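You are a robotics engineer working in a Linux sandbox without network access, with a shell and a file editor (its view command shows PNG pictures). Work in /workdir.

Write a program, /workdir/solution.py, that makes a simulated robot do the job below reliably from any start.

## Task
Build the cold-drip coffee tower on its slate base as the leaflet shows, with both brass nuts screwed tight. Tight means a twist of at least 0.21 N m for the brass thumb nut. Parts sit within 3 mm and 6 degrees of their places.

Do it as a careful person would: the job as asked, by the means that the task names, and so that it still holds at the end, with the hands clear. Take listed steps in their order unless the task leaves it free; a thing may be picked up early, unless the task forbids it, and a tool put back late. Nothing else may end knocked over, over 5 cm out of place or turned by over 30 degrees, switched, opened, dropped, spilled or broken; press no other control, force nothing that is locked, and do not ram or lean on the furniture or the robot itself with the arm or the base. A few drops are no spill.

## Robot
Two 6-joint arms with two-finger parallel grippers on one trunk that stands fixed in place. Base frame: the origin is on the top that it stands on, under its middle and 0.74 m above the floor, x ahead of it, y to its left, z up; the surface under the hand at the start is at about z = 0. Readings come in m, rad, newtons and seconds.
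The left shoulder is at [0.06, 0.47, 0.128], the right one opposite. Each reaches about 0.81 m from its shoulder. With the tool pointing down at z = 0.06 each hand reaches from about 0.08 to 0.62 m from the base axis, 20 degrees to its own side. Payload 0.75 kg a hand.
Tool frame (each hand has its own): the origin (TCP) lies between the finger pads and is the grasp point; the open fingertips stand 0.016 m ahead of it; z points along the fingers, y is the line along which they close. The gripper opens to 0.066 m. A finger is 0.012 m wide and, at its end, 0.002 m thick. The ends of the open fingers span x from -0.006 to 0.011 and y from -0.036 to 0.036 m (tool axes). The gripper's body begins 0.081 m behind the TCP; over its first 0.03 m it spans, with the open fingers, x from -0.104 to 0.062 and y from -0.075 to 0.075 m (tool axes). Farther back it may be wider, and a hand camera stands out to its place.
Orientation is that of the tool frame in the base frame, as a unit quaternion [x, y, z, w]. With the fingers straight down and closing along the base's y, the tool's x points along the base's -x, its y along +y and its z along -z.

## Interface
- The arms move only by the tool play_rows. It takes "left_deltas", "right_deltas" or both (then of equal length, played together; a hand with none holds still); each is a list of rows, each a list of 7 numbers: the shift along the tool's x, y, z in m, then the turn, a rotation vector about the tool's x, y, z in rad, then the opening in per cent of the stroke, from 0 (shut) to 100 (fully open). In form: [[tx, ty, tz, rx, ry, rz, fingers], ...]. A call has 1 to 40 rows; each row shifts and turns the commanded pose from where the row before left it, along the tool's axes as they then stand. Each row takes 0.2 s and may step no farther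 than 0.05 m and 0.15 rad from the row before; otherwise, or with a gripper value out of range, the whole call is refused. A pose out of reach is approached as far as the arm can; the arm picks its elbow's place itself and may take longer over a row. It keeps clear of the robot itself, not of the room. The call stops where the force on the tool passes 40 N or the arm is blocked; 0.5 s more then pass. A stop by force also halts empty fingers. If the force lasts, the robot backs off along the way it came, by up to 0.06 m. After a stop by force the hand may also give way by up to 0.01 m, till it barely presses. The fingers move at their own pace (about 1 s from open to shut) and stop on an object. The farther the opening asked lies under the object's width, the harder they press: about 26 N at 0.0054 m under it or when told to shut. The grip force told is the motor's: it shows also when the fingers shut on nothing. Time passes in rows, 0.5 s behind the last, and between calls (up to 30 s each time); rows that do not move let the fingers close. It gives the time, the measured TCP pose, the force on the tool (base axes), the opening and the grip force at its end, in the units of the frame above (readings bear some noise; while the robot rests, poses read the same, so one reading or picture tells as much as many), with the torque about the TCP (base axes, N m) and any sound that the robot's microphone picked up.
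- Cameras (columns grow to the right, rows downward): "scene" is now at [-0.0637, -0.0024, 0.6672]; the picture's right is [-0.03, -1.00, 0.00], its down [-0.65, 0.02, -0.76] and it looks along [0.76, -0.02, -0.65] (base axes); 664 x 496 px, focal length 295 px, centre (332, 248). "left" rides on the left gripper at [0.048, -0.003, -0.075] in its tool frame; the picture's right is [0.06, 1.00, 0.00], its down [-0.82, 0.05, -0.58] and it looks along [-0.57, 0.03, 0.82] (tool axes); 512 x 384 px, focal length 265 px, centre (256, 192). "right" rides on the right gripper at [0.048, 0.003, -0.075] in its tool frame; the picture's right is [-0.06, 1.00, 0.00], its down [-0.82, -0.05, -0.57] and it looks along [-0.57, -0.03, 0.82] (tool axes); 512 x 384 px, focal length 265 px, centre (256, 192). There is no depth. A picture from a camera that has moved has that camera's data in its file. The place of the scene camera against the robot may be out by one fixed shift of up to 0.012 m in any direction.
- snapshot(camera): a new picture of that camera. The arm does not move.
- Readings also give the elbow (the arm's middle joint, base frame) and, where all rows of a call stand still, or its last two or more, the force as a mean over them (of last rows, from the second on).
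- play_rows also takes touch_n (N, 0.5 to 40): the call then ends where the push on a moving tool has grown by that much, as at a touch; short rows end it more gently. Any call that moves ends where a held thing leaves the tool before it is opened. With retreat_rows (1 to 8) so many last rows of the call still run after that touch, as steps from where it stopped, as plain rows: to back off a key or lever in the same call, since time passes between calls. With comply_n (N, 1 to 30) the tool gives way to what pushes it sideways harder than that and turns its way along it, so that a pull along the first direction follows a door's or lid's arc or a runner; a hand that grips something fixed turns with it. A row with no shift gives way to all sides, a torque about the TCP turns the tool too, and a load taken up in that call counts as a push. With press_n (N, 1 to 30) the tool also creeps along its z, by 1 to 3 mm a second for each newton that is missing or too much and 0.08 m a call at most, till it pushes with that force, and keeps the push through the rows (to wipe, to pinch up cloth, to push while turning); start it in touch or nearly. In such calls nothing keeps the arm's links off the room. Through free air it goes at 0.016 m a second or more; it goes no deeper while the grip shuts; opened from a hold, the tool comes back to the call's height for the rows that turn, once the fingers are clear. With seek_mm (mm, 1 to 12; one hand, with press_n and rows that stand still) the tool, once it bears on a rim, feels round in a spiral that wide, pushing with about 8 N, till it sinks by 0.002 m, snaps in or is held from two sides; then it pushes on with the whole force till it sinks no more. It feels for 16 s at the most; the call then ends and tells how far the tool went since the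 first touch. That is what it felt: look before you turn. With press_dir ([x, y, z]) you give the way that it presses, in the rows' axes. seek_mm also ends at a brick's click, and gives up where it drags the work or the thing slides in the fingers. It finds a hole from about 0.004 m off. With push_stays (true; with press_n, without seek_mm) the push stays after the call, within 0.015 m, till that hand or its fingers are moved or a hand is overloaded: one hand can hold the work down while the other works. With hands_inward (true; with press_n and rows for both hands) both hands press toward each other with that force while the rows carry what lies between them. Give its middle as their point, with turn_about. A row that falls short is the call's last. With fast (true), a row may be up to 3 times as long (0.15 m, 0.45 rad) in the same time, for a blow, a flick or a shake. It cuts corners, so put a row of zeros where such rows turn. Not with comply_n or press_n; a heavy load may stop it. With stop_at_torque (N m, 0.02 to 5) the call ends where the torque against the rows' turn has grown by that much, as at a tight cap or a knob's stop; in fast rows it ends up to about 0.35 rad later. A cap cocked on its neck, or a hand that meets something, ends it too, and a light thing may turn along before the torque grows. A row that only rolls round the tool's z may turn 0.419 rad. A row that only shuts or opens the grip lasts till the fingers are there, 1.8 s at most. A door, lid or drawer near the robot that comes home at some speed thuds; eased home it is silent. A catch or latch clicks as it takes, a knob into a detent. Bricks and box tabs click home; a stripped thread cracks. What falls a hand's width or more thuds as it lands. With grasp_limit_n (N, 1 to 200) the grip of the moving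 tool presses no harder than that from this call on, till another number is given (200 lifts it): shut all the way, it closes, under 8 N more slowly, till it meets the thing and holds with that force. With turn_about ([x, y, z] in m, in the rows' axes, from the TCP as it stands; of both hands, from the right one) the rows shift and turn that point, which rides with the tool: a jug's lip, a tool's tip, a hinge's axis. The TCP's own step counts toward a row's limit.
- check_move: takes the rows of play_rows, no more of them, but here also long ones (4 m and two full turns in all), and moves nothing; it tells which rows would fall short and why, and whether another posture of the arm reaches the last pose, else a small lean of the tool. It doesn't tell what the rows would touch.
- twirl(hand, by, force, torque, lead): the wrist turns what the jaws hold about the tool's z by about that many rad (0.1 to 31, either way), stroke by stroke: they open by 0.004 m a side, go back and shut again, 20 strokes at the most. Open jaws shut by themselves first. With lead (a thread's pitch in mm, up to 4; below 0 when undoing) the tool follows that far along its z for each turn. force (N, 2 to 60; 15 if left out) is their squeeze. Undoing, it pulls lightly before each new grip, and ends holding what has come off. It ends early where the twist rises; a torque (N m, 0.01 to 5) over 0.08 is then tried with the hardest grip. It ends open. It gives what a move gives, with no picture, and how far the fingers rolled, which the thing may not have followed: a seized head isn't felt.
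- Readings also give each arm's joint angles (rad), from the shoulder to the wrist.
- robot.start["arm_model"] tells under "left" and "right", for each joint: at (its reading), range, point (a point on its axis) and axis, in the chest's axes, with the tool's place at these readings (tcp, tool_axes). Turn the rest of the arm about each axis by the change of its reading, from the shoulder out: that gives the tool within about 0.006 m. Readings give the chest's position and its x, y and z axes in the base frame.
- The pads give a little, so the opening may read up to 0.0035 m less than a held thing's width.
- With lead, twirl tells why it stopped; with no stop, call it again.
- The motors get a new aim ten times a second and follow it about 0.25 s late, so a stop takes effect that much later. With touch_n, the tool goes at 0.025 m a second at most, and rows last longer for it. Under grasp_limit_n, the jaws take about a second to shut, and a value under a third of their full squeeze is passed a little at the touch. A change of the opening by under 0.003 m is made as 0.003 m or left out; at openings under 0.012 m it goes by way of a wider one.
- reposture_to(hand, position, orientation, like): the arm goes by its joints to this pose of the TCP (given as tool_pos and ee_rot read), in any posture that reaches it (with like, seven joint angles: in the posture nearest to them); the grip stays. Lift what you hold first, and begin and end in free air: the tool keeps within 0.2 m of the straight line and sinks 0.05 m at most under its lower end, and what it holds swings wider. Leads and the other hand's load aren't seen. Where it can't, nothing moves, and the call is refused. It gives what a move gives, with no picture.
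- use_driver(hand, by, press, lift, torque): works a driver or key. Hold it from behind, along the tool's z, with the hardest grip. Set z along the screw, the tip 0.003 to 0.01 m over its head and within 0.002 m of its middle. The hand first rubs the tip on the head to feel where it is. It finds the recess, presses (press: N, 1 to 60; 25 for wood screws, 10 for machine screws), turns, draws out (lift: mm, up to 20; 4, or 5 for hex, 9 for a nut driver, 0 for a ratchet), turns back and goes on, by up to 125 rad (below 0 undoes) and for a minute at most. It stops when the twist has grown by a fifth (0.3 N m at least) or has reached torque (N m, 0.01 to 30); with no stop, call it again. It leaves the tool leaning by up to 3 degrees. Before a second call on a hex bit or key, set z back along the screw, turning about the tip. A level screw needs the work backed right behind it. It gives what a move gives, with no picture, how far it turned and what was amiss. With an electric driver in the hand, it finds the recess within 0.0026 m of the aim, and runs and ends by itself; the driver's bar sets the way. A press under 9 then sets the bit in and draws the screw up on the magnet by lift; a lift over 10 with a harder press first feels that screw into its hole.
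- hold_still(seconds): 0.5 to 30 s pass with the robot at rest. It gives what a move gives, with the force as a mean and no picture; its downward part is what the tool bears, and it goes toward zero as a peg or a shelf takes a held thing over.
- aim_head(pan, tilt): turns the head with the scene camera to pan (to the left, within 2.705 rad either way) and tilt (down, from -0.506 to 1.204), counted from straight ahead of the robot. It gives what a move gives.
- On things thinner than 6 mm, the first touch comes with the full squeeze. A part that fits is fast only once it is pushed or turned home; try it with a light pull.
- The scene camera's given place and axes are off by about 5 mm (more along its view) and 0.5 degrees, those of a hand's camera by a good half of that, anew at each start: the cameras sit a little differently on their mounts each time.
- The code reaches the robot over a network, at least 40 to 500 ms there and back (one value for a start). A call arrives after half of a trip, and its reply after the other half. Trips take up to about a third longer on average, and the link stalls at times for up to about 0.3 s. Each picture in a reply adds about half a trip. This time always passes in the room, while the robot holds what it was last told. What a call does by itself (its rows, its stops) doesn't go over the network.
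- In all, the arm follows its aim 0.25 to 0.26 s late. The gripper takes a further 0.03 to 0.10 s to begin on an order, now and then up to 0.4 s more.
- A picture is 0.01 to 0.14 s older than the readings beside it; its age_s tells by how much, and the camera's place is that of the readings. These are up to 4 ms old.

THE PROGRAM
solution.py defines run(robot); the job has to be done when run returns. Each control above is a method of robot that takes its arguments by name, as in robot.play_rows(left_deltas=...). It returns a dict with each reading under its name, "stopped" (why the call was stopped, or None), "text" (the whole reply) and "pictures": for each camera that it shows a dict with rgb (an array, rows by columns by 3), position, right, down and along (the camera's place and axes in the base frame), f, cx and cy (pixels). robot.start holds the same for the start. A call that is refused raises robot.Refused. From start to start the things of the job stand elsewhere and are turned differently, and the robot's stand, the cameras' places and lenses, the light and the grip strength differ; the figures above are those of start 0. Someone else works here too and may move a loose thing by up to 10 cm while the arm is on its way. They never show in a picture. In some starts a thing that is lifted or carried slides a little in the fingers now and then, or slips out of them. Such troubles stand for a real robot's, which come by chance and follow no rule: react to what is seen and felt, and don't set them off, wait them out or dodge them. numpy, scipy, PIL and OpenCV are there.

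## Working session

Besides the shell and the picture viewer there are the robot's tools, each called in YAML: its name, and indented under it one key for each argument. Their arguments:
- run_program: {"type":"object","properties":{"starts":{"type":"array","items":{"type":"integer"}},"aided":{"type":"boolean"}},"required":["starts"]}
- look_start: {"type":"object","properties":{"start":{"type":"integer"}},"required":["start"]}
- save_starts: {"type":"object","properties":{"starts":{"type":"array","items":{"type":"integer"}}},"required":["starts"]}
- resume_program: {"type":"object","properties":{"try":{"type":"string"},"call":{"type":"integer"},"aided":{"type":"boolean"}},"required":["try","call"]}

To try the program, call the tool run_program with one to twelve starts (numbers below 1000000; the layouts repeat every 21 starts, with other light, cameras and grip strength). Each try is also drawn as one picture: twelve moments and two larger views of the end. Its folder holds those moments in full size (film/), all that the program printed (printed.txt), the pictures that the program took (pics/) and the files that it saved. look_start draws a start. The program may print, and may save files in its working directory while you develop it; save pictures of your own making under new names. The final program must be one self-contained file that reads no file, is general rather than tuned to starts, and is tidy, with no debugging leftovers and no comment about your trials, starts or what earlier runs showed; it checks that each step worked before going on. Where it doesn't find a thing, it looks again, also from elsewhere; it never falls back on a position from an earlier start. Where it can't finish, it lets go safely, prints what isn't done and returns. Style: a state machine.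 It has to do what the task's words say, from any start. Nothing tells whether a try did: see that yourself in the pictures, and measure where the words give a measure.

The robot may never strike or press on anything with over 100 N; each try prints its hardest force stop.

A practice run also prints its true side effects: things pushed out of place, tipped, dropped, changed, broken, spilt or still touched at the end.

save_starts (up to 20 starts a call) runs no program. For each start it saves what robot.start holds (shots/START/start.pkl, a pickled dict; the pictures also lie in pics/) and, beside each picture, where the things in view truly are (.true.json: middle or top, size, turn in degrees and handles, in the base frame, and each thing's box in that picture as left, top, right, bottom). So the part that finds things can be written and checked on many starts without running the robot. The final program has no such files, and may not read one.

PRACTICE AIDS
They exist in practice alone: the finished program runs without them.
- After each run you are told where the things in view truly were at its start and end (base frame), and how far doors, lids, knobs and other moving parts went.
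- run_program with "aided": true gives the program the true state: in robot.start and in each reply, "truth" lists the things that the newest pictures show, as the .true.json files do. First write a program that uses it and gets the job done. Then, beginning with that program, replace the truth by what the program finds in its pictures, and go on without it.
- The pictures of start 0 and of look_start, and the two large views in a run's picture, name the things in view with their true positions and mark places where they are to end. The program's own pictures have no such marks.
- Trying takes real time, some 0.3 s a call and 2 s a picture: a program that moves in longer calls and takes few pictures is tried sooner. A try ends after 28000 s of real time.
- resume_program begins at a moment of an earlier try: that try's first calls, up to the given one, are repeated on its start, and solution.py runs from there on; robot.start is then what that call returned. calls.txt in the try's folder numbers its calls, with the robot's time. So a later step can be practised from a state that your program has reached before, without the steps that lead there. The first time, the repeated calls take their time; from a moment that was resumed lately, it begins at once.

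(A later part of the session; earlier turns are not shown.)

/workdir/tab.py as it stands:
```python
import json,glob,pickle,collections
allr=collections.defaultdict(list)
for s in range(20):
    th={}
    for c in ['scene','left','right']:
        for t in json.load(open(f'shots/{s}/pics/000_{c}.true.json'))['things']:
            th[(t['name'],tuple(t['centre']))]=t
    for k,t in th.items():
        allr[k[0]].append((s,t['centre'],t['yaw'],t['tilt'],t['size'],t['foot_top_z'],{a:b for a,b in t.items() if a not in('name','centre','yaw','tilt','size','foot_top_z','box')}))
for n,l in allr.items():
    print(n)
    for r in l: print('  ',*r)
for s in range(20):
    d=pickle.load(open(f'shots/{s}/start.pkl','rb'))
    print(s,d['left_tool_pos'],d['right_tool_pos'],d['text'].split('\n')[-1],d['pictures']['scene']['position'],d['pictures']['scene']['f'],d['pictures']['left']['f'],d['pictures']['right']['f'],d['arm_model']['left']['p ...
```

```bash
cd /workdir && cat src/35_scene.py src/40_arm.py
```

```text
# ---------------------------------------------------------------- the scene: a Kalman filter over a tree of frames

def spread(shift, tilt):
    """Standard deviations of six unknowns from millimetres and degrees (one value or three each)."""
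    return np.r_[np.ones(3) * shift * MM, np.ones(3) * tilt * DEG]


def adjoint(axes, origin):
    """Takes a shift and a turn about origin, given in these axes, to a twist about the outer origin."""
    matrix = np.zeros((6, 6))
    matrix[:3, :3] = matrix[3:, 3:] = axes
    matrix[:3, 3:] = np.cross(origin, axes.T).T
    return matrix


class Body:
    """A frame that hangs on a parent. With a slot, six unknowns shift and turn it in the parent's axes."""

    def __init__(self, parent=None, local=None, solid=None):
        self.parent, self.solid, self.slot = parent, solid, None
        self.local = np.eye(4) if local is None else local

    @property
    def outer(self):
        return np.eye(4) if self.parent is None else self.parent.pose

    @property
    def pose(self):
        return self.outer @ self.local

    @property
    def centre(self):
        return carry(self.pose, self.solid.centre)

    def lineage(self):
        return [self] + (self.parent.lineage() if self.parent else [])

    def twists(self):
        return adjoint(self.outer[:3, :3], self.pose[:3, 3])

    def correct(self, step):
        self.local = nudged(self.local, step)


class Linkage(Body):
    """An arm's joints. Its unknowns (local) are what the true angles have over the read ones."""

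    def __init__(self, parent):
        super().__init__(parent, np.zeros(6))
        self.angles = np.zeros(6)

    def frames(self, angles):
        outer = self.outer
        return [outer @ link for link in link_frames(angles + self.local)]

    @property
    def pose(self):
        return self.frames(self.angles)[-1]

    def twists(self):
        return joint_twists(self.frames(self.angles))

    def correct(self, step):
        self.local = self.local + step


class Scene:
    """All bodies with unknowns and their joint covariance; pictures pull them into place."""
    SHARP = 0.7

    def __init__(self):
        self.bodies = []
        self.covariance = np.zeros((0, 0))

    def add(self, body, doubt):
        body.slot = np.arange(6) + len(self.covariance)
        self.bodies.append(body)
        self.covariance = np.pad(self.covariance, (0, 6))
        self.loosen(body, doubt)
        return body

    def loosen(self, body, doubt):
        self.covariance[body.slot, body.slot] += np.square(doubt)

    def put(self, body, parent, pose, doubt):
        """Hangs a body on a parent at this pose and forgets what was known about it."""
        body.parent = parent
        body.local = inverse(body.outer) @ pose
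        self.covariance[body.slot] = 0
        self.covariance[:, body.slot] = 0
        self.loosen(body, doubt)

    def memory(self):
        return [(body.parent, body.local) for body in self.bodies], self.covariance.copy()

    def recall(self, memory):
        for body, (parent, local) in zip(self.bodies, memory[0]):
            body.parent, body.local = parent, local
        self.covariance = memory[1].copy()

    @staticmethod
    def traces(views, bodies, others=()):
        """For each view and body, the edges that show past the view's screens and all the other bodies."""
        poses = {body: body.pose for body in (*bodies, *others)}
        found = {}
        for view in views:
            back = inverse(view.camera.pose)
            placed = {body: back @ pose for body, pose in poses.items()}
            centres = np.array([carry(pose, body.solid.centre) for body, pose in placed.items()])
            ranges, radii = np.linalg.norm(centres, axis=1), np.array([body.solid.radius for body in placed])
            widths = np.where(radii < ranges, np.arcsin(np.minimum(radii / ranges, 1)), np.pi)
            for k, body in enumerate(bodies):
                apart = np.arccos(np.clip(unit(centres) @ unit(centres[k]), -1, 1))
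                before = (apart < widths + widths[k]) & (ranges - radii < ranges[k] + radii[k])
                screens = [(other.solid, pose) for (other, pose), near in zip(placed.items(), before)
                           if near and other is not body]
                found[view, body] = Trace(view, body.solid, placed[body], view.screens + screens)
        return found

    def gearing(self, traces):
        """The unknowns that move the traces, and the pixels that each moves each sample by."""
        chains = {(view, body): [(link, 1) for link in body.lineage()] + [(link, -1) for link in view.camera.lineage()]
                  for view, body in traces}
        used = {link for chain in chains.values() for link, _ in chain}
        twists = {link: link.twists() for link in self.bodies if link in used}
        backs = {view: inverse(view.camera.pose) for view in {view for view, _ in traces}}
        rows = []
        for (view, body), trace in traces.items():
            motion = np.zeros((6, len(self.covariance)))
            for link, sign in chains[view, body]:
                if link in twists:
                    motion[:, link.slot] += sign * twists[link]
            rows.append(trace.gearing() @ (adjoint(backs[view][:3, :3], backs[view][:3, 3]) @ motion))
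        active = np.concatenate([link.slot for link in twists])
        return active, np.vstack(rows)[:, active]

    def correct(self, step):
        for body in self.bodies:
            if step[body.slot].any():
                body.correct(step[body.slot])

    def fit(self, views, bodies, others=(), slide=0, rolls=(0,), reaches=(7, 4, 2)):
        """Lays the bodies' edges on the pictures' and returns the traces.

        With slide, each picture is first searched that many pixels round, at these rolls.
        """
        total = np.zeros(len(self.covariance))
        for reach in (0,) * bool(slide) + tuple(reaches):
            traces = self.traces(views, bodies, others)
            active, gearing = self.gearing(traces)
            prior = self.covariance[np.ix_(active, active)]
            lengths = np.concatenate([trace.lengths for trace in traces.values()])
            if reach:
                offsets, weights = map(np.vstack, zip(*(trace.peaks(reach + 2) for trace in traces.values())))
                doubt = np.sqrt(((gearing @ prior) * gearing).sum(1).clip(0) + self.SHARP ** 2)
                blurs = [np.minimum(doubt, blur) for blur in np.geomspace(reach / 2, max(reach / 5, self.SHARP), 5)]
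            else:
                offsets, weights, blurs = self.slid(views, traces, slide, rolls)[:, None], 1.0, [lengths * 0 + 3]
            change = np.zeros(len(active))
            for blur in blurs:
                miss = (offsets - (gearing @ change)[:, None]) / blur[:, None] * bool(reach)
                belief = weights * np.exp(-0.5 * miss ** 2)
                sure = belief.sum(1)
                targets = (belief * offsets).sum(1) / (sure + 1e-9) + gearing @ total[active]
                weighted = gearing.T * (sure / (sure + 0.2) * lengths / 10 / blur ** 2)
                information = weighted @ gearing
                system = np.eye(len(active)) + information @ prior
                pull = np.linalg.solve(system, weighted @ targets)
                change = prior @ pull - total[active]
            step = self.covariance[:, active] @ pull - total
            self.correct(step)
            total += step
        gained = self.covariance[:, active] @ np.linalg.solve(system, information) @ self.covariance[active]
        self.covariance -= (gained + gained.T) / 2
        for (view, body), trace in traces.items():
            trace.place(inverse(view.camera.pose) @ body.pose)
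        return traces

    @staticmethod
    def slid(views, traces, reach, rolls):
        """Each sample's move along its normal under the best roll and shift of its whole picture."""
        moves = []
        for view in views:
            own = [trace for (seen_in, _), trace in traces.items() if seen_in is view]
            pixels, normals = np.vstack([t.pixels for t in own]), np.vstack([t.normals for t in own])
            lengths = np.concatenate([t.lengths for t in own])
            middle = lengths @ pixels / (lengths.sum() + 1e-9)
            options = []
            for roll in rolls:
                spin = rot_z(roll * DEG)[:2, :2]
                rolled = (pixels - middle) @ spin + middle
                shift, score = view.best_slide(rolled, normals @ spin, lengths, reach)
                options.append((score, ((rolled + shift - pixels) * normals).sum(1)))
            moves.append(max(options, key=lambda option: option[0])[1])
        return np.concatenate(moves)


# ---------------------------------------------------------------- one arm

class Setback(Exception):
    """A step did not go as planned."""


def camera_pose(picture):
    left, _, right = np.linalg.svd(np.column_stack([picture["right"], picture["down"], picture["along"]]))
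    return frame(picture["position"], left @ right)


class Arm:
    """Moves one hand in true coordinates. The scene learns how these differ from the readings.

    Friction leaves each joint short of its aim, so the aim leads by that much in the way the joint moves.
    Every row also trembles a little, which eases the friction: many short rows land best.
    """
    DRAG = np.array([2.5, 14.0, 8.0, 3.5, 3.5, 3.5]) / 1000
    TREMBLE = spread(0.5, 0.12)
    EASE = np.array([4.0, 0.6, 4.0, 8.0, 8.0, 8.0]) / 1000

    def __init__(self, robot, side, scene):
        self.robot, self.side, self.scene = robot, side, scene
        self.shoulder = scene.add(Body(None, frame(SHOULDERS[side])), spread(5, (0.4, 0.4, 0)))
        self.joints = scene.add(Linkage(self.shoulder), np.array([1.0, 0.6, 0.6, 3.5, 2.5, 3.5]) * DEG)
        self.tool = scene.add(Body(self.joints, solid=GRIPPER), spread(0, 0))
        self.fingers = {side: Body(self.tool, solid=solid) for side, solid in FINGERS.items()}
        self.read(robot.start)
        mount = inverse(self.pose) @ camera_pose(robot.start["pictures"][side])
        self.camera = scene.add(Body(self.tool, mount), spread(2.5, 0.25))
        self.grasp = scene.add(Body(self.tool, frame(PAD)), spread(0, 0))
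        self.load = None
        self.aim = self.goal = self.angles
        self.aim_doubt = 2.0
        self.opening = FULL_OPEN

    def read(self, reply):
        self.reply = reply
        angles = np.delete(reply[self.side + "_joint angles"], 2) * JOINT_SIGNS[self.side]
        frames = link_frames(angles)
        point = frames[-1][:3, 3]
        gearing = jacobian(frames, point)[:3]
        miss = reply[self.side + "_tool_pos"] - SHOULDERS[self.side] - point
        self.joints.angles = angles + gearing.T @ np.linalg.solve(gearing @ gearing.T + 0.01 * np.eye(3), miss)
        self.width = reply[self.side + "_gripper_width"]
        for side, body in self.fingers.items():
            body.local = frame((0, side * self.width / 2, 0))

    @property
    def angles(self):
        return self.joints.angles

    @property
    def pose(self):
        return self.tool.pose

    def limbs(self):
        return [self.tool, *self.fingers.values(), Body(None, self.joints.frames(self.angles)[2], FOREARM_HULL)]

    def solve(self, pose, spare=-0.03):
        """The joint readings that go with a true tool pose, or None without that much room to the limits."""
        angles = joint_angles(inverse(self.shoulder.local) @ pose @ inverse(self.tool.local))
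        if angles is None:
            return None
        angles = angles - self.joints.local
        return angles if (angles > JOINT_LOW + spare).all() and (angles < JOINT_HIGH - spare).all() else None

    def straight(self, start, end, step):
        """Joint readings along a straight line, without its start; None where it leaves the arm's reach."""
        change = step_between(start, end)
        count = max(1, int(np.ceil(max(norm(change[:3]), 0.2 * norm(change[3:])) / step)))
        path = [self.solve(nudged(start, change * (k + 1) / count)) for k in range(count)]
        return None if any(angles is None for angles in path) else path

    def play(self, rows, **options):
        """Plays rows and tells whether they all ran."""
        for first in range(0, len(rows), 40):
            self.read(self.robot.play_rows(**{self.side + "_deltas": rows[first:first + 40]}, **options))
            if self.reply["stopped"] or "out of reach" in self.reply["text"]:
                return False
        return True

    def rows_between(self, start, end):
        before, after = link_frames(start)[-1], link_frames(end)[-1]
        change = inverse(before) @ after
        shift, spin = change[:3, 3], turn_vector(change[:3, :3])
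        if norm(shift) > 0.048 or norm(spin) > 0.145:
            middle = (start + end) / 2
            return self.rows_between(start, middle) + self.rows_between(middle, end)
        return [[*map(float, shift), *map(float, spin), float(100 * self.opening / FULL_OPEN)]]

    def command(self, aims, **options):
        """Takes the aim through these joint angles, lets the arm come to rest and tells whether it got through."""
        aims = [self.aim, *aims, aims[-1]]
        done = self.play([row for pair in zip(aims, aims[1:]) for row in self.rows_between(*pair)], **options)
        self.aim = aims[-1] if done else self.angles
        return done

    def lead(self, angles, change):
        frames = link_frames(angles)
        tremble = np.linalg.norm(np.linalg.pinv(jacobian(frames, frames[-1][:3, 3])) * self.TREMBLE, axis=1)
        return np.sign(change) * np.maximum(0, self.DRAG - 0.42 * tremble * np.log1p(tremble / (np.abs(change) + 1e-9)))

    def follow(self, path, free=True, **options):
        """Goes through joint readings, a row each, and slows down at the end."""
        path = [self.angles, *path]
        while stride(path[-2], path[-1]) > 3 * MM:
            path.insert(-1, (path[-2] + path[-1]) / 2)
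        self.goal = path[-1]
        self.aim_doubt = min(2.0, self.aim_doubt + 0.1 + stride(self.angles, self.goal) / (70 * MM))
        done = self.command([end + self.lead(end, end - start) for start, end in zip(path, path[1:])], **options)
        if done and free:
            self.learn()
        return done

    def learn(self):
        """Puts a share of the last move's miss down to the aim lying elsewhere than thought."""
        self.aim_doubt /= 1 + self.aim_doubt
        self.aim = self.aim + self.aim_doubt * (self.angles - self.goal)

    def glide(self, pose, step=8 * MM, **options):
        path = self.straight(self.pose, pose, step)
        if path is None:
            raise Setback("a straight move leaves the arm's reach")
        return self.follow(path, **options)

    def miss(self, pose, tip):
        """The step that would bring a point in the tool's frame to where it lies with the tool at that pose."""
        return step_between(self.pose @ frame(tip), pose @ frame(tip))

    def nudge(self, pose, tip, rows=8, **options):
        """One small move toward a pose. It spares the shoulder, which has most friction."""
        gearing = jacobian(self.joints.frames(self.angles), carry(self.pose, tip))
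        eased = gearing.T * np.square(self.EASE)[:, None]
        change = eased @ np.linalg.solve(gearing @ eased + np.diag(spread(0.1, 0.15) ** 2), self.miss(pose, tip))
        return self.follow(np.linspace(self.angles, self.angles + change, rows + 1)[1:], **options)

    def settle(self, pose, tip=(0, 0, 0), within=0.7 * MM):
        for _ in range(5):
            miss = self.miss(pose, tip)
            if norm(miss[:2]) < within and abs(miss[2]) < within + 0.6 * MM and norm(miss[3:]) < 1.2 * DEG:
                break
            self.nudge(pose, tip)

    def grip(self, opening, **options):
        """Moves the jaws, after taking any push off the arm."""
        if (np.abs(self.aim - self.angles) > self.DRAG)[1:3].any():
            self.command([self.angles])
        self.opening = min(opening, FULL_OPEN)
        self.command([self.aim] * 2, **options)

    def view(self):
        """A new picture. The hand's small stray from its calibration is unknown again."""
        reply = self.robot.snapshot(camera=self.side)
        self.scene.put(self.tool, self.joints, self.joints.pose, spread(0.35, 0.08))
        return View(reply["pictures"][self.side], self.camera)
```

```bash
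cd /workdir && cat src/45_planning.py src/60_skills.py
```

```text
# ---------------------------------------------------------------- planning

LOOK_BACK = 70 * MM
HOVER = 7 * MM
LIFT = 50 * MM


def backed(pose, distance=LOOK_BACK):
    return pose @ frame((0, 0, -distance))


def ajar(width):
    return min(width + 14 * MM, FULL_OPEN)


def strain(angles):
    """Grows as the wrist or the elbow comes straight and as joints near their limits."""
    spare = np.minimum(angles - JOINT_LOW, JOINT_HIGH - angles)
    return float(np.exp(-spare / (0.1, 0.05, 0.17, 0.3, 0.2, 0.1)) @ (1, 1, 6, 1, 1, 1) + 0.1 * angles[3] ** 2)


class Room:
    """How much room an arm, with its jaws that far open and perhaps a load, has among some things."""
    FAR = 30 * MM

    def __init__(self, arm, things, opening, load=None):
        self.arm = arm
        self.things = [(thing.solid, inverse(thing.pose)) for thing in things]
        self.centres = np.array([thing.centre for thing in things])
        self.radii = np.array([thing.solid.radius for thing in things])
        groups = [(GRIPPER.skin(13 * MM), 7 * MM)]
        for side, solid in FINGERS.items():
            tips, roots = solid.skin(3 * MM), solid.skin(8 * MM)
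            groups += [(points + (0, side * opening / 2, 0), margin) for points, margin in
                       ((tips[tips[:, 2] > -10 * MM], 0), (roots[roots[:, 2] < -10 * MM], 2 * MM))]
        if load:
            groups.append((carry(load[1], load[0].skin(7 * MM)), 0))
        self.points = np.vstack([points for points, _ in groups])
        self.margins = np.concatenate([np.full(len(points), margin) for points, margin in groups] + [[45 * MM] * 12])

    def gaps(self, angles):
        """The gap to the table and to each thing."""
        frames = self.arm.joints.frames(angles)
        points = np.vstack([carry(frames[5], self.points), np.linspace(frames[2][:3, 3], frames[3][:3, 3], 12)])
        near = cdist(self.centres, points) - self.margins < self.radii[:, None] + self.FAR
        return np.array([(points[:, 2] - self.margins).min()]
                        + [(solid.distance(carry(back, points[close])) - self.margins[close]).min()
                           for (solid, back), close in zip(self.things, near) if close.any()])

    def crowding(self, angles):
        gaps = self.gaps(angles)
        return 3 * np.exp(-gaps / (3 * MM)).sum() + 0.3 * np.exp(-gaps / (10 * MM)).sum() if gaps.min() > 0 else np.inf

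    def route(self, goal):
        """Joint readings from here to the goal: up by the shoulder as little as will do, over and down."""
        start = self.arm.angles
        ends = [(angles, min(self.gaps(angles).min(), self.FAR)) for angles in (start, goal)]
        raises = (0, 0.1, 0.2, 0.35, 0.5, 0.75)

        @cache
        def leg(a, b, roomy):
            path = np.linspace(a, b, int(stride(np.array(a), b) / (12 * MM)) + 2)[1:]
            for angles in path[np.argsort(np.arange(len(path)) % 5)]:
                needed = min(roomy, *(min(gap, 0.6 * gap) - 1 * MM + 0.1 * stride(angles, end) for end, gap in ends))
                if self.gaps(angles).min() < needed:
                    return None
            return [*path[:-1][1::2], path[-1]]

        def raised(angles, by):
            return tuple(np.maximum(angles - (0, by, 0, 0, 0, 0), np.minimum(angles, JOINT_LOW)))

        for roomy in (25 * MM, 12 * MM, 3 * MM):
            for first, last in sorted(product(raises, raises), key=sum):
                stops = [tuple(start), raised(start, first), raised(goal, last), tuple(goal)]
                legs = [(a, b, roomy) for a, b in zip(stops, stops[1:]) if a != b]
                if all(leg(*ends_of_leg) for ends_of_leg in legs[::2] + legs[1::2]):
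                    return [angles for ends_of_leg in legs for angles in leg(*ends_of_leg)] or [goal]
        raise Setback("no free way for the arm")


class Visit:
    """A tool pose with the stages (pose, room) on the way to it and from it."""

    def __init__(self, arm, hold, pose, stages):
        self.arm, self.hold, self.pose, self.stages = arm, hold, pose, stages
        self.path = list(takewhile(lambda angles: angles is not None, (arm.solve(pose, 0) for pose, _ in stages)))
        smooth = len(self.path) == len(stages) and np.ptp(self.path, axis=0).max() < 1.5
        self.strain = max(map(strain, self.path)) if smooth else np.inf

    @cached_property
    def cost(self):
        return self.strain + max(room().crowding(angles) for angles, (_, room) in zip(self.path, self.stages))

    def swinging(self, other):
        """Grows with the wrist's roll between two visits, which tips the load over on the way."""
        change = other.path[0] - self.path[0]
        return 0.12 * (change[3] * np.cos(self.path[0][4]) + change[5]) ** 2


def cheapest(visits, limit=np.inf, extra=lambda visit: 0.0):
    best = None
    for visit in sorted(visits, key=lambda visit: visit.strain):
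        if visit.strain < limit and visit.strain + extra(visit) < limit and visit.cost + extra(visit) < limit:
            best, limit = visit, visit.cost + extra(visit)
    return best


def viewpoints(arm, point, distance, room):
    """Visits that have a point at that distance before the hand's camera, clear of the fingers."""
    aim = frame(-arm.camera.local[:3, 3] - distance * np.array([-0.32, 0, 0.95]))
    for bearing, lean, roll in product(range(0, 360, 20), range(-15, 110, 15), (0, 90, 155, -155, -90)):
        pose = frame(point, tool_axes(bearing * DEG, lean * DEG, roll * DEG)) @ aim
        yield Visit(arm, None, pose, [(pose, lambda: room)])


class Planner:
    """Finds ways for one arm to take a part and to put it somewhere."""

    def __init__(self, arm, part, things):
        self.arm, self.part = arm, part
        self.others = [thing for thing in things if thing is not part]

    def rooms(self, hold, things):
        """Makers of the room with open jaws among these things, and of the room with the part in the hand."""
        load = self.part.solid, inverse(hold.local)
        return (cache(lambda: Room(self.arm, things, ajar(hold.width))),
                cache(lambda: Room(self.arm, self.others, hold.width, load)))

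    def takings(self, hold):
        empty, laden = self.rooms(hold, self.others + [self.part])
        for turned_by in self.part.kind.turns:
            pose = self.part.pose @ turned_by @ hold.local
            if pose[2, 2] < 0.1 and abs(pose[2, 1]) < 0.45:
                yield Visit(self.arm, hold, pose, [(pose, empty), (backed(pose, 20 * MM), empty), (backed(pose), empty),
                                                   (shifted(pose, UP * LIFT), laden)])

    def puttings(self, hold, place):
        empty, laden = self.rooms(hold, self.others)
        for turned_by in self.part.kind.turns:
            pose = place @ turned_by @ hold.local
            hover = shifted(pose, UP * (self.part.kind.sink + HOVER))
            yield Visit(self.arm, hold, pose, [(hover, laden), (pose, empty), (backed(hover), laden), (backed(pose), empty),
                                               (shifted(pose, UP * self.part.kind.sink / 2), empty)])

    def transfer(self, place, limit=np.inf):
        """The cost, the taking and the putting of the best way under the limit, or None."""
        best = None
        for hold in sorted(self.part.kind.holds, key=lambda hold: hold.cost):
            if hold.cost >= limit:
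                break
            takings = list(self.takings(hold))
            easiest = cheapest(takings, limit - hold.cost)
            puttings = [visit for visit in self.puttings(hold, place) if visit.strain < limit] if easiest else []
            for way in (1, -1) if puttings else ():
                putting = cheapest([visit for visit in puttings if way * visit.path[0][5] > 0],
                                   limit - hold.cost - easiest.cost)
                taking = putting and cheapest(takings, limit - hold.cost - putting.cost, putting.swinging)
                if taking:
                    limit = hold.cost + taking.cost + putting.cost + putting.swinging(taking)
                    best = limit, taking, putting
        return best


class Thing(Body):
    def __init__(self, kind, pose=None):
        super().__init__(None, pose, kind.solid)
        self.kind = kind


# The leaflet's steps: what goes where in the base's frame (mm).
STEPS = [("post", POST_X, 26.4), ("post", -POST_X, 26.4), ("carafe", 0, 21), ("funnel", 0, 66.4), ("wide shelf", 0, 126.8),
         ("beaker", 0, 105), ("sieve", 0, 120.8), ("spreader", 0, 153.6), ("narrow shelf", 0, 206.8),
         ("nut", POST_X, 216.8), ("nut", -POST_X, 216.8), ("dripper", 0, 189), ("globe", 0, 222), ("stopper", 0, 283)]


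# ---------------------------------------------------------------- skills

def polar(side, bearing, radius, height, lean, roll):
    """A tool pose given from a shoulder, angles in degrees."""
    point = SHOULDERS[side] * (1, 1, 0) + compass(bearing * DEG) * radius + UP * height
    return frame(point, tool_axes(bearing * DEG, lean * DEG, roll * DEG))


PARKED = {"left": (40, 0.3, 0.32, 0, 0), "right": (-40, 0.3, 0.32, 0, 0)}
SURVEY = {"right": [(25, 0.46, 0.29, 40, -160), (42, 0.38, 0.31, 0, 0), (18, 0.3, 0.32, -5, 0)],
          "left": [(-25, 0.5, 0.29, 40, 160), (-15, 0.34, 0.32, 35, 160), (-50, 0.52, 0.29, 50, 160),
                   (-42, 0.34, 0.32, -5, 0), (-12, 0.3, 0.32, -5, 0)]}


class Bench:
    """The robot and the things on the table."""

    def __init__(self, robot):
        self.robot, self.scene = robot, Scene()
        self.arms = [Arm(robot, side, self.scene) for side in SHOULDERS]
        self.things = []

    def all(self, name):
        return [thing for thing in self.things if thing.kind.name == name]

    @property
    def base(self):
        return self.all("base")[0]

    def room(self, arm):
        load = arm.load and (arm.load.solid, inverse(arm.pose) @ arm.load.pose)
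        around = [thing for thing in self.things if thing is not arm.load] + self.other(arm).limbs()
        return Room(arm, around, max(arm.width, arm.opening), load)

    def other(self, arm):
        return self.arms[arm is self.arms[0]]

    def go_look(self, arm, point, toward, distance=0.18):
        def askew(visit):
            return 4 * angle_between(point - carry(visit.pose, arm.camera.local[:3, 3]), toward) ** 2

        self.travel(arm, cheapest(viewpoints(arm, point, distance, self.room(arm)), extra=askew).pose)

    def travel(self, arm, pose):
        goal = arm.solve(pose)
        if goal is None or not arm.follow(self.room(arm).route(goal)):
            raise Setback("the arm did not get there")

    def park(self, arm):
        pose = polar(arm.side, *PARKED[arm.side])
        if norm(step_between(arm.pose, pose)[:3]) > 50 * MM:
            self.travel(arm, pose)

    def make_way(self, arm):
        for other in self.arms:
            if other is not arm:
                self.park(other)

    def fit(self, arm, view, bodies, **options):
        others = [body for body in (*self.things, *arm.fingers.values()) if body not in bodies]
        return {body: trace for (_, body), trace in self.scene.fit([view], bodies, others, **options).items()}

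    def landmarks(self):
        return [thing for thing in self.things if thing.kind.folds < 24 and thing.kind.name != "leaflet"
                and all(thing is not arm.load for arm in self.arms)]

    def calibrate(self, arm):
        self.make_way(arm)
        fingers = list(arm.fingers.values())
        for count, stand in enumerate(SURVEY[arm.side]):
            self.travel(arm, polar(arm.side, *stand))
            view = arm.view()
            self.fit(arm, view, fingers, slide=20 * (count == 0), reaches=(10, 6, 4, 2))
            self.fit(arm, view, self.landmarks(), slide=(45, 12, 8)[min(count, 2)],
                     rolls=(0,) if count else range(-12, 13, 2), reaches=(12, 7, 4, 2))

    def place_of(self, step):
        return self.base.pose @ frame((step[1] * MM, 0, step[2] * MM))

    def plan(self, part, place):
        best = None
        for arm in self.arms:
            best = Planner(arm, part, self.things).transfer(place, best[0] if best else np.inf) or best
        if not best:
            raise Setback("no way to bring the " + part.kind.name)
        return best[1:]

    def take(self, part, taking):
        arm = taking.arm
        self.make_way(arm)
        arm.opening = FULL_OPEN
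        local = inverse(part.pose) @ taking.pose
        self.travel(arm, backed(taking.pose))
        view = arm.view()
        self.scene.loosen(part, spread((3, 3, 1), 1))
        self.fit(arm, view, [t for t in self.landmarks() if t is not part] + list(arm.fingers.values()))
        self.fit(arm, view, [part], slide=12, reaches=(8, 4, 2))
        arm.glide(backed(part.pose @ local, 30 * MM))
        view = arm.view()
        self.fit(arm, view, [part])
        arm.opening = ajar(taking.hold.width)
        arm.glide(backed(part.pose @ local, 14 * MM), 5 * MM)
        arm.settle(backed(part.pose @ local, 14 * MM), within=1.5 * MM)
        arm.glide(part.pose @ local, 5 * MM)
        arm.settle(part.pose @ local, within=0.8 * MM)
        arm.grip(0)
        if not -5 * MM < arm.width - taking.hold.width < 2 * MM:
            raise Setback("the jaws missed the " + part.kind.name)
        held = inverse(arm.pose) @ part.pose
        held[1, 3] -= carry(held @ local, PAD)[1]
        self.scene.put(arm.grasp, arm.tool, arm.pose @ frame(PAD), spread((1, 0.5, 1), (1.5, 2.5, 1)))
        self.scene.put(part, arm.grasp, arm.pose @ held, spread(0, 0))
        arm.load = part
        arm.glide(shifted(arm.pose, UP * LIFT), 6 * MM)
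        self.check_load(arm)

    def check_load(self, arm):
        view = arm.view()
        self.scene.loosen(arm.grasp, spread((1, 0.2, 1), (0.5, 2, 0.5)))
        self.fit(arm, view, [arm.load], reaches=(12, 7, 4, 2))
        self.fit(arm, view, self.landmarks() + list(arm.fingers.values()))

    def seated(self, arm, place, near):
        """The tool pose, close to a given one, that has the load at its place."""
        held = inverse(arm.pose) @ arm.load.pose
        axes = (inverse(place) @ near @ held)[:3, :3]
        spin = np.arctan2(axes[1, 0] - axes[0, 1], axes[0, 0] + axes[1, 1])
        if arm.load.kind.folds < 24:
            spin -= wrap(spin, 2 * np.pi / arm.load.kind.folds)
        return place @ frame(axes=rot_z(spin)) @ inverse(held)

    def bring(self, part, putting, step):
        arm, rise = putting.arm, UP * (part.kind.sink + HOVER)
        self.travel(arm, backed(shifted(self.seated(arm, self.place_of(step), putting.pose), rise)))
        self.check_load(arm)
        arm.glide(shifted(self.seated(arm, self.place_of(step), putting.pose), rise))

    def put(self, part, putting, step):
        arm, rise = putting.arm, UP * (part.kind.sink + HOVER)
        self.bring(part, putting, step)
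        for attempt in range(8):
            self.check_load(arm)
            aside = compass(2.4 * attempt) * 0.6 * MM * np.sqrt(max(0, attempt - 1))
            goal = shifted(self.seated(arm, self.place_of(step), putting.pose), aside)
            left = self.lower(arm, goal)
            self.scene.loosen(self.base, spread((1, 1, 0), (0, 0, 0.7)))
            if left < 2.5 * MM:
                break
            arm.glide(shifted(goal, rise), 4 * MM)
        self.leave(arm, goal, step)

    def leave(self, arm, goal, step):
        part = arm.load
        arm.grip(ajar(arm.width))
        arm.load = None
        self.scene.put(part, self.base, self.place_of(step), spread(2, 2))
        arm.glide(backed(arm.pose, 25 * MM), 6 * MM)
        arm.opening = FULL_OPEN
        arm.glide(backed(goal))
        view = arm.view()
        self.fit(arm, view, [t for t in self.landmarks() if t is not part])
        self.fit(arm, view, [part])

    def lower(self, arm, goal):
        """Lets the load down toward a tool pose till it rests, and returns the height that is left."""
        part = arm.load
        tip = carry(inverse(arm.pose) @ part.pose, UP * part.solid.corners[:, 2].min())
        arm.settle(shifted(goal, UP * (part.kind.sink + 4 * MM)), tip, 0.9 * MM)
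        left = wanted = -arm.miss(goal, tip)[2]
        stalls = 0
        while stalls < 1 + (left > 1.5 * MM) and left > -3 * MM:
            wanted = min(wanted, left + 2 * MM) - (10 if 12 * MM < left < part.kind.sink - 28 * MM else 5) * MM
            wanted = max(wanted, left - 10 * MM)
            arm.nudge(shifted(goal, UP * wanted), tip, free=False)
            before, left = left, -arm.miss(goal, tip)[2]
            stalls = (stalls + 1) * (before - left < 1 * MM)
            if before - left > 3 * MM:
                arm.learn()
        return left
```

```bash
cd /workdir && cat solution.py harness.py main1.py aid.py build.py
```

```text
import sys; sys.path.insert(0,'/workdir')
from harness import *
def spun(pose,c,a): return frame(c,rot_z(a))@frame(-c)@pose
def ok(arm,p):
    q=arm.solve(p,0.05); return q is not None and q[2]>.85
def span(arm,pose,c):
    out=[]
    for s in (1,-1):
        k=0
        while k<25 and ok(arm,spun(pose,c,s*(k+1)*3*DEG)): k+=1
        out.append(s*k*3*DEG)
    return out
def arc(arm,pose,c,a,b,dz=0,**o):
    n=int(abs(b-a)/(4*DEG))+1
    return arm.follow([arm.solve(shifted(spun(pose,c,a+(b-a)*k/n),UP*dz)) for k in range(1,n+1)],**o)
@guarded
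def run(robot):
    b=load(robot,'022_start9/state_eight.pkl'); arm=b.arms[0]; step=STEPS[10]; H.tag='nut'; nut=arm.load
    def tell(s):
        robot.snapshot(camera='scene'); t=truth_of(nut); log(s,'tool %.1f'%(heading(arm.pose[:,1])/DEG),'w %.1f'%(arm.width*1e3),'true',t['centre'],t['yaw'],t['tilt'],'F',arm.reply['left_force'],'T',arm.reply['left_wrist_torque'],'post',[(truth_of(p)['centre'][2],truth_of(p)['tilt'],truth_of(p)['yaw']) for p in b.all('post')],'base',truth_of(b.base)['centre'][:2],truth_of(b.base)['yaw'])
    place=b.place_of(step); c=place[:3,3]; p0,sw=arm.p0,arm.sw
    for k in range(8,21):
        p=shifted(p0,-UP*k*.3*MM); arm.settle(p,PAD,1*MM); arm.grip(0)
        arc(arm,p,c,0,sw,-2*MM,free=False); log(k,arm.reply['left_wrist_torque']); arm.grip(40*MM); arc(arm,p,c,sw,0)
    tell('21'); dump(b,'21')
    for k in range(21,26):
        p=shifted(p0,-UP*k*.3*MM); arm.settle(p,PAD,1*MM); arm.grip(0)
        for j in range(6): arc(arm,p,c,sw*j/6,sw*(j+1)/6,-2*MM,free=False); tell(k)
        arm.grip(40*MM); arc(arm,p,c,sw,0); tell('back')
    log(truth_of(nut))
# development harness: logs calls, fits and truth
import sys,os,time,traceback
import sol
from aid import *
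np.set_printoptions(precision=1,suppress=True,linewidth=200)
class H: f=None; n=0; truth=[]; tag=''; calls=0; t=0; bench=None; last=None
def log(*a):
    if H.f is None: H.f=open('log.txt','w')
    print('%4d'%H.calls,*a,file=H.f,flush=True)
class Spy:
    def __init__(s,rb): s.rb=rb; s.start=rb.start; s.Refused=rb.Refused; s.rec=[]; H.truth=rb.start.get('truth') or []
    def __getattr__(s,name):
        def call(**k):
            r=getattr(s.rb,name)(**k); H.calls+=1; H.t=r.get('time_s',H.t)
            if r.get('truth') and r.get('pictures'): H.truth=r['truth']
            if r.get('pictures'): H.n+=1
            s.rec.append((name,k,{**r,'pictures':{c:{**p,'rgb':cv2.imencode('.png',p['rgb'])[1]} for c,p in (r.get('pictures') or {}).items()}}))
            ex=[l for l in r['text'].split('\n') if not l.startswith(('left_','right_','time','chest','head','left joints','right joints','truth','taken'))]
            if ex and name!='snapshot': log('  !',name,ex)
            return r
        return call
    def save(s): pickle.dump((s.start,s.rec),open('rec.pkl','wb'))
def things(): 
    t=H.truth; return t['things'] if isinstance(t,dict) else t
def truth_of(b):
    c=[t for t in things() if kind_name(t['name'])==b.kind.name]
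    return min(c,key=lambda t:norm(t['centre']-b.centre)) if c else None
def say(b):
    t=truth_of(b); tilt=angle_between(b.pose[:3,2],UP)/DEG
    return '%s tilt %.1f'%(b.kind.name,tilt)+(' err %s ttilt %s'%((b.centre-t['centre'])*1e3,t['tilt']) if t else ' at %s'%(b.centre*1e3))
def overlay(view,traces):
    if not hasattr(view,'m'): view.m=np.ascontiguousarray((255*(view.rgb/255.)**.7).astype(np.uint8)); view.n=H.n; cv2.putText(view.m,'%d %s'%(H.n,H.tag),(3,14),0,0.5,(255,255,0),1)
    for t in traces:
        for p,b in zip(np.round(t.pixels).astype(int),t.border):
            if 0<=p[0]<view.m.shape[1] and 0<=p[1]<view.m.shape[0]: view.m[p[1],p[0]]=(0,255,0) if b else (255,0,255)
    os.makedirs('o',exist_ok=True); cv2.imwrite('o_%03d.jpg'%view.n,view.m[...,::-1],[1,95,cv2.IMWRITE_JPEG_SAMPLING_FACTOR,0x111111])
def wrap_(cls,name,after=None,before=None):
    f=getattr(cls,name)
    def g(s,*a,**k):
        if before: before(s,*a,**k)
        r=f(s,*a,**k)
        if after: after(s,r,*a,**k)
        return r
    setattr(cls,name,g)
def after_fit(s,r,arm,view,bodies,**k):
    overlay(view,r.values()); main=[b for b in bodies if hasattr(b,'kind') and (len(bodies)<3 or b.kind.name=='base') and r[b].length>20]
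    ln=sum(t.length for t in r.values())
    log('fit',H.n,'sup %.2f len %d'%(sum(t.length*t.support for t in r.values())/(ln+1e-9),ln),*['| %.2f %s'%(r[b].support,say(b)) for b in main], *(['grasp',step_between(frame(PAD),arm.grasp.local)/spread(1,1)] if bodies==[arm.load] else []))
wrap_(Bench,'fit',after_fit)
wrap_(Arm,'grip',lambda s,r,o,**k:log('grip %.1f -> %.1f force %.1f'%(o*1e3,s.width*1e3,s.reply[s.side+'_finger_force'])))
def an(s,r,pose,tip,rows=8,**k): log('   nudge rows',rows,'miss',s.miss(pose,tip)/spread(1,1),'z %.1f'%(carry(s.pose,tip)[2]*1e3),'F',np.array(s.reply[s.side+'_force']),'lead',(s.aim-s.angles)*1e3)
wrap_(Arm,'nudge',an)
def aided_things(b):
    for a in b.arms: b.park(a)
def seed(b,T):
    for t in true_things(T):
        if not any(o.kind is t.kind and norm(o.centre-t.centre)<.02 for o in b.things):
            if t.kind.name=='base' and (t.pose[:3,3]-SHOULDERS['right'])@t.pose[:3,0]<0: t.local=t.local@frame(axes=rot_z(np.pi))
            b.things.append(b.scene.add(t,spread((.5,.5,0),(0,0,.4)) if t.kind.folds<24 else spread(1,1)))
def begin(robot):
    b=Bench(robot); H.bench=b; seed(b,things())
    for a in b.arms: b.park(a)
    robot.aim_head(pan=0.12,tilt=0.85); robot.snapshot(camera='scene'); seed(b,things())
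    for a in b.arms: b.calibrate(a); log('joints',a.joints.local/DEG)
    return b
def guarded(f):
    def run(robot):
        spy=Spy(robot)
        try: f(spy)
        except Exception: log(traceback.format_exc()); print(traceback.format_exc()[-300:])
        finally: spy.save()
    return run
# ---- state pickles for resume_program
def _ids(robot):
    d={'robot':robot,'GRIPPER':GRIPPER,**{'F%d'%k:v for k,v in FINGERS.items()}}
    for n,k in KINDS.items(): d['K'+n]=k; d['S'+n]=k.solid
    return d
def dump(b,name):
    ids={id(v):k for k,v in _ids(b.robot).items()}
    class P(pickle.Pickler):
        def persistent_id(s,o): return ids.get(id(o))
    P(open('state_%s.pkl'%name,'wb')).dump((b,H.calls,H.n)); log('STATE',name,'call',H.calls)
def load(robot,path):
    ids=_ids(robot)
    class U(pickle.Unpickler):
        def persistent_load(s,k): return ids[k]
    b,H.calls,H.n=U(open('/workdir/runs/'+path,'rb')).load(); H.bench=b
    for a in b.arms:
        if 'lead' in a.__dict__: a.aim=a.goal=a.angles+a.__dict__.pop('lead'); a.aim_doubt=2
    return b
def reseed(b,part):
    t=truth_of(part)
    if t and norm(t['centre']-part.centre)>.006:
        log('MOVED',say(part)); b.scene.put(part,None,true_pose(t),spread(1,1)); return True
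import sys; sys.path.insert(0,'/workdir')
from harness import *
@guarded
def run(robot):
    b=begin(robot)
    for i,step in enumerate(STEPS[:10]):
        dump(b,i)
        H.tag=step[0]; part=[t for t in b.all(step[0]) if t.parent is None][0]
        for _ in range(3):
            t0=time.time(); taking,putting=b.plan(part,b.place_of(step)); log('=====',step,taking.arm.side,desc(taking),desc(putting),'%.1f s'%(time.time()-t0))
            b.make_way(taking.arm); taking.arm.opening=FULL_OPEN; b.travel(taking.arm,backed(taking.pose)); robot.snapshot(camera='scene')
            if not reseed(b,part): break
        b.take(part,taking)
        if step[0]=='nut': b.bring(part,putting,step); b.check_load(taking.arm); dump(b,'nut'); break
        b.put(part,putting,step)
        log('RESULT',step_between(b.place_of(step),part.pose)/spread(1,1),truth_of(part))
# truth -> Things (development only)
from sol import *
import json,pickle
def kind_name(n):
    for k in ('stopper','carafe','funnel','beaker','sieve','spreader','nut','dripper','globe','post','leaflet','base','frame board','glassware board'):
        if k in n: return k
    if 'shelf' in n: return n.split()[0]+' shelf'
def true_pose(t):
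    k=kind_name(t['name']); c=np.array(t['centre']); R=rot_z(t['yaw']*DEG)
    if k in ('base','leaflet') or 'board' in k: return frame(c*[1,1,0],R)
    if 'shelf' in k: return frame(c-[0,0,.005],R)
    if k=='post':
        if t['tilt']>45: R=R@rot_x(-np.pi/2)
        return frame(c-R[:,2]*.092,R)
    return frame(c-KINDS[k].solid.centre)
def shot_truth(s):
    T={}
    for c in ('scene','left','right'):
        for t in json.load(open(f'/workdir/shots/{s}/pics/000_{c}.true.json'))['things']: T[t['name'],tuple(t['centre'])]=t
    return list(T.values())
def true_things(T): return [Thing(KINDS[kind_name(t['name'])],true_pose(t)) for t in T if 'yaw' in t and kind_name(t['name'])]
class Fake:
    def __init__(s,st): s.start=st
def desc(v):
    R=v.pose[:3,:3]; q=v.arm.solve(v.pose)
    return '%4.1f b%4d l%3d r%d q3 %.2f q4 %5.2f q5 %.2f'%(v.cost,heading(R[:,2])/DEG,np.arccos(-R[2,2])/DEG,(R[2,0]>1e-6)*1,q[2],q[3],q[4])
import glob,sys
src=''.join(open(f).read() for f in sorted(glob.glob('/workdir/src/*.py')))
open('/workdir/sol.py','w').write(src)
if 'final' in sys.argv: open('/workdir/solution.py','w').write(src)
```

```bash
cd /workdir && grep -v nudge runs/023_start9/log.txt | tail -32 | cut -c1-260; python3 tab.py | head -40 | cut -c1-200
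```

```text
 637 22 tool -5.1 w 27.2 true [0.43, -0.041, 0.226] 150.0 0 F [-7.2, 5.6, -0.4] T [0.03, -0.3, 0.21] post [(0.119, 0, -72.0), (0.119, 0, 16.0)] base [0.493, -0.021] -162.0
 639 grip 40.0 -> 40.4 force 0.1
 641 back tool 81.3 w 40.4 true [0.431, -0.042, 0.226] 150.0 0 F [-1.7, 5.8, -1.7] T [-0.08, -0.08, -0.14] post [(0.119, 0, -72.0), (0.119, 0, 16.0)] base [0.493, -0.021] -162.0
 642 grip 0.0 -> 27.2 force 25.2
 644 23 tool 67.5 w 27.2 true [0.43, -0.042, 0.226] 136.0 0 F [3.3, -6.3, 1.5] T [0.1, -0.08, 0.15] post [(0.119, 0, -72.0), (0.119, 0, 16.0)] base [0.493, -0.021] -162.0
 646 23 tool 52.9 w 27.2 true [0.431, -0.043, 0.226] 122.0 0 F [5.2, -10.1, 1.9] T [0.22, 0.0, 0.14] post [(0.119, 0, -72.0), (0.119, 0, 16.0)] base [0.493, -0.021] -162.0
 648 23 tool 38.4 w 27.2 true [0.431, -0.042, 0.226] 108.0 0 F [4.0, -6.2, 0.6] T [0.09, -0.13, 0.02] post [(0.119, 0, -72.0), (0.119, 0, 16.0)] base [0.493, -0.021] -162.0
 650 23 tool 23.7 w 27.2 true [0.431, -0.042, 0.226] 93.0 0 F [-6.0, 5.9, 0.1] T [0.0, -0.27, 0.12] post [(0.119, 0, -72.0), (0.119, 0, 16.0)] base [0.493, -0.021] -162.0
 652 23 tool 9.1 w 27.2 true [0.43, -0.041, 0.226] 79.0 0 F [-5.4, 6.4, 0.0] T [0.02, -0.31, 0.17] post [(0.119, 0, -72.0), (0.119, 0, 16.0)] base [0.493, -0.021] -162.0
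 654 23 tool -5.2 w 27.2 true [0.43, -0.041, 0.226] 65.0 0 F [-8.1, 7.2, 0.4] T [0.04, -0.25, 0.13] post [(0.119, 0, -72.0), (0.119, 0, 16.0)] base [0.493, -0.021] -162.0
 656 grip 40.0 -> 40.0 force 0.0
 658 back tool 81.5 w 40.0 true [0.431, -0.042, 0.226] 65.0 0 F [-3.4, 11.5, -3.8] T [-0.1, -0.05, -0.16] post [(0.119, 0, -72.0), (0.119, 0, 16.0)] base [0.493, -0.021] -162.0
 659 grip 0.0 -> 26.8 force 25.6
 661 24 tool 67.2 w 26.8 true [0.431, -0.043, 0.226] 51.0 0 F [4.8, -9.5, 3.3] T [0.15, 0.11, 0.18] post [(0.119, 0, -72.0), (0.119, 0, 16.0)] base [0.493, -0.021] -162.0
 663 24 tool 52.7 w 26.8 true [0.431, -0.042, 0.226] 37.0 0 F [4.7, -8.1, 1.2] T [0.17, -0.1, 0.15] post [(0.119, 0, -72.0), (0.119, 0, 16.0)] base [0.493, -0.021] -162.0
 665 24 tool 37.9 w 26.8 true [0.43, -0.041, 0.226] 23.0 0 F [5.4, -8.6, 2.9] T [0.21, -0.05, 0.04] post [(0.119, 0, -72.0), (0.119, 0, 16.0)] base [0.493, -0.021] -162.0
 667 24 tool 23.3 w 26.8 true [0.43, -0.041, 0.226] 8.0 0 F [-5.5, 5.3, 0.1] T [-0.06, -0.29, 0.15] post [(0.119, 0, -72.0), (0.119, 0, 16.0)] base [0.493, -0.021] -162.0
 669 24 tool 9.1 w 26.8 true [0.43, -0.04, 0.226] -6.0 0 F [-5.9, 6.7, -0.3] T [0.06, -0.29, 0.16] post [(0.119, 0, -72.0), (0.119, 0, 16.0)] base [0.493, -0.021] -162.0
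 671 24 tool -5.0 w 26.8 true [0.43, -0.041, 0.226] -20.0 0 F [-8.2, 6.0, 0.0] T [0.0, -0.23, 0.28] post [(0.119, 0, -72.0), (0.119, 0, 15.0)] base [0.493, -0.021] -162.0
 673 grip 40.0 -> 39.6 force 0.1
 675 back tool 81.5 w 39.6 true [0.431, -0.042, 0.226] -19.0 0 F [-2.8, 9.1, -2.4] T [-0.1, -0.05, -0.15] post [(0.119, 0, -72.0), (0.119, 0, 16.0)] base [0.493, -0.021] -162.0
 676 grip 0.0 -> 26.8 force 25.2
 678 25 tool 67.3 w 27.2 true [0.431, -0.043, 0.226] -27.0 0 F [4.7, -10.9, 2.7] T [0.07, 0.13, 0.35] post [(0.119, 1, -72.0), (0.119, 0, 15.0)] base [0.493, -0.021] -162.0
 680 25 tool 52.4 w 26.4 true [0.432, -0.046, 0.226] -25.0 1 F [3.4, -9.4, 3.1] T [0.21, 0.05, 0.14] post [(0.119, 1, -72.0), (0.119, 1, 16.0)] base [0.493, -0.021] -162.0
 681   ! play_rows ['stopped in row 3 (left hand): the held thing left the tool; the commanded pose is now the measured one']
 682 25 tool 42.2 w 0.0 true [0.436, -0.056, 0.226] -23.0 4 F [-2.7, 4.1, -0.4] T [-0.18, -0.03, -0.09] post [(0.119, 3, -72.0), (0.119, 4, 18.0)] base [0.493, -0.021] -162.0
 684 25 tool 22.9 w 0.0 true [0.437, -0.059, 0.226] -23.0 5 F [-7.9, 5.5, 2.1] T [-0.12, -0.15, 0.1] post [(0.119, 3, -72.0), (0.119, 5, 19.0)] base [0.493, -0.021] -162.0
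 686 25 tool 8.3 w 0.0 true [0.437, -0.059, 0.226] -23.0 5 F [-9.2, 7.4, 0.0] T [-0.07, -0.16, 0.1] post [(0.119, 3, -72.0), (0.119, 5, 19.0)] base [0.493, -0.021] -162.0
 688 25 tool -6.0 w 0.0 true [0.437, -0.057, 0.226] -23.0 4 F [-10.1, 8.5, -0.5] T [-0.09, -0.11, 0.11] post [(0.119, 3, -72.0), (0.119, 4, 18.0)] base [0.493, -0.021] -162.0
 690 grip 40.0 -> 39.2 force 0.1
 692 back tool 81.7 w 40.0 true [0.431, -0.044, 0.226] -24.0 0 F [-4.3, 12.5, -3.0] T [-0.12, -0.06, -0.14] post [(0.119, 0, -71.0), (0.119, 0, 18.0)] base [0.492, -0.023] -161.0
 692 {'name': 'brass thumb nut', 'centre': [0.431, -0.044, 0.226], 'size': [0.028, 0.028, 0.018], 'yaw': -24.0, 'tilt': 0, 'foot_top_z': [0.216, 0.235]}
slate tower base
   0 [0.469, -0.029, 0.013] 146.0 0 [0.19, 0.12, 0.027] [0.0, 0.027] {}
   1 [0.509, -0.001, 0.013] -63.0 0 [0.19, 0.12, 0.027] [0.0, 0.027] {}
   2 [0.443, -0.109, 0.013] 95.0 0 [0.19, 0.12, 0.027] [0.0, 0.027] {}
   3 [0.587, 0.032, 0.013] -21.0 0 [0.19, 0.12, 0.027] [0.0, 0.027] {}
   4 [0.55, -0.033, 0.013] -114.0 0 [0.19, 0.12, 0.027] [0.0, 0.027] {}
   5 [0.5, 0.047, 0.013] -164.0 0 [0.19, 0.12, 0.027] [0.0, 0.027] {}
   6 [0.503, 0.037, 0.013] 106.0 0 [0.19, 0.12, 0.027] [0.0, 0.027] {}
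   7 [0.503, -0.029, 0.013] -16.0 0 [0.19, 0.12, 0.027] [0.0, 0.027] {}
   8 [0.56, -0.015, 0.013] 25.0 0 [0.19, 0.12, 0.027] [0.0, 0.027] {}
   9 [0.493, -0.021, 0.013] -162.0 0 [0.19, 0.12, 0.027] [0.0, 0.027] {}
   10 [0.496, 0.002, 0.013] 76.0 0 [0.19, 0.12, 0.027] [0.0, 0.027] {}
   11 [0.556, 0.135, 0.013] 163.0 0 [0.19, 0.12, 0.027] [0.0, 0.027] {}
   12 [0.501, 0.051, 0.013] -66.0 0 [0.19, 0.12, 0.027] [0.0, 0.027] {}
   13 [0.575, 0.001, 0.013] 173.0 0 [0.19, 0.12, 0.027] [0.0, 0.027] {}
   14 [0.5, 0.067, 0.013] 99.0 0 [0.19, 0.12, 0.027] [0.0, 0.027] {}
   15 [0.456, 0.063, 0.013] -175.0 0 [0.19, 0.12, 0.027] [0.0, 0.027] {}
   16 [0.534, -0.029, 0.013] -150.0 0 [0.19, 0.12, 0.027] [0.0, 0.027] {}
   17 [0.565, 0.029, 0.013] -23.0 0 [0.19, 0.12, 0.027] [0.0, 0.027] {}
   18 [0.555, -0.052, 0.013] -20.0 0 [0.19, 0.12, 0.027] [0.0, 0.027] {}
   19 [0.485, -0.042, 0.013] 161.0 0 [0.19, 0.12, 0.027] [0.0, 0.027] {}
cherry post
   0 [0.479, -0.411, 0.026] 93.0 90 [0.02, 0.02, 0.222] [0.016, 0.036] {}
   0 [0.477, -0.361, 0.026] 93.0 90 [0.02, 0.02, 0.222] [0.016, 0.036] {}
   1 [0.541, -0.436, 0.026] 104.0 90 [0.02, 0.02, 0.222] [0.016, 0.036] {}
   1 [0.529, -0.387, 0.026] 104.0 90 [0.02, 0.02, 0.222] [0.016, 0.036] {}
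   2 [0.402, -0.525, 0.026] 88.0 90 [0.02, 0.02, 0.222] [0.016, 0.036] {}
   2 [0.403, -0.475, 0.026] 88.0 90 [0.02, 0.02, 0.222] [0.016, 0.036] {}
   3 [0.611, -0.379, 0.026] 115.0 90 [0.02, 0.02, 0.222] [0.016, 0.036] {}
   3 [0.59, -0.334, 0.026] 115.0 90 [0.02, 0.02, 0.222] [0.016, 0.036] {}
   4 [0.464, -0.417, 0.026] 86.0 90 [0.02, 0.02, 0.222] [0.016, 0.036] {}
   4 [0.468, -0.367, 0.026] 86.0 90 [0.02, 0.02, 0.222] [0.016, 0.036] {}
   5 [0.442, -0.348, 0.026] 79.0 90 [0.02, 0.02, 0.222] [0.016, 0.036] {}
   5 [0.451, -0.298, 0.026] 79.0 90 [0.02, 0.02, 0.222] [0.016, 0.036] {}
   6 [0.535, -0.37, 0.026] 82.0 90 [0.02, 0.02, 0.222] [0.016, 0.036] {}
   6 [0.542, -0.32, 0.026] 82.0 90 [0.02, 0.02, 0.222] [0.016, 0.036] {}
   7 [0.505, -0.408, 0.026] 93.0 90 [0.02, 0.02, 0.222] [0.016, 0.036] {}
   7 [0.502, -0.358, 0.026] 93.0 90 [0.02, 0.02, 0.222] [0.016, 0.036] {}
   8 [0.495, -0.386, 0.026] 102.0 90 [0.02, 0.02, 0.222] [0.016, 0.036] {}
   8 [0.485, -0.337, 0.026] 102.0 90 [0.02, 0.02, 0.222] [0.016, 0.036] {}Traceback (most recent call last):
  File "/workdir/tab.py", line 11, in <module>
    print(n)
    ~~~~~^^^
BrokenPipeError: [Errno 32] Broken pipe
```

```bash
cd /workdir && ls runs/023_start9 runs/023_start9/film | head -60; ls runs | tail -20
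```

```text
runs/023_start9:
calls.txt
film
film.png
log.txt
pics
printed.txt
rec.pkl
solution.py
state_21.pkl

runs/023_start9/film:
00_604s.png
01_749s.png
02_977s.png
03_1057s.png
04_1067s.png
05_1085s.png
06_1105s.png
07_1115s.png
08_1133s.png
09_1143s.png
10_1162s.png
11_1176s.png
011_start0
011_start1
011_start2
012_start0
013_start0
013_start1
013_start2
014_start9
015_start9
016_start9
017_start10
017_start16
017_start9
018_start9
019_start9
020_start9
021_start4
021_start9
022_start9
023_start9
```

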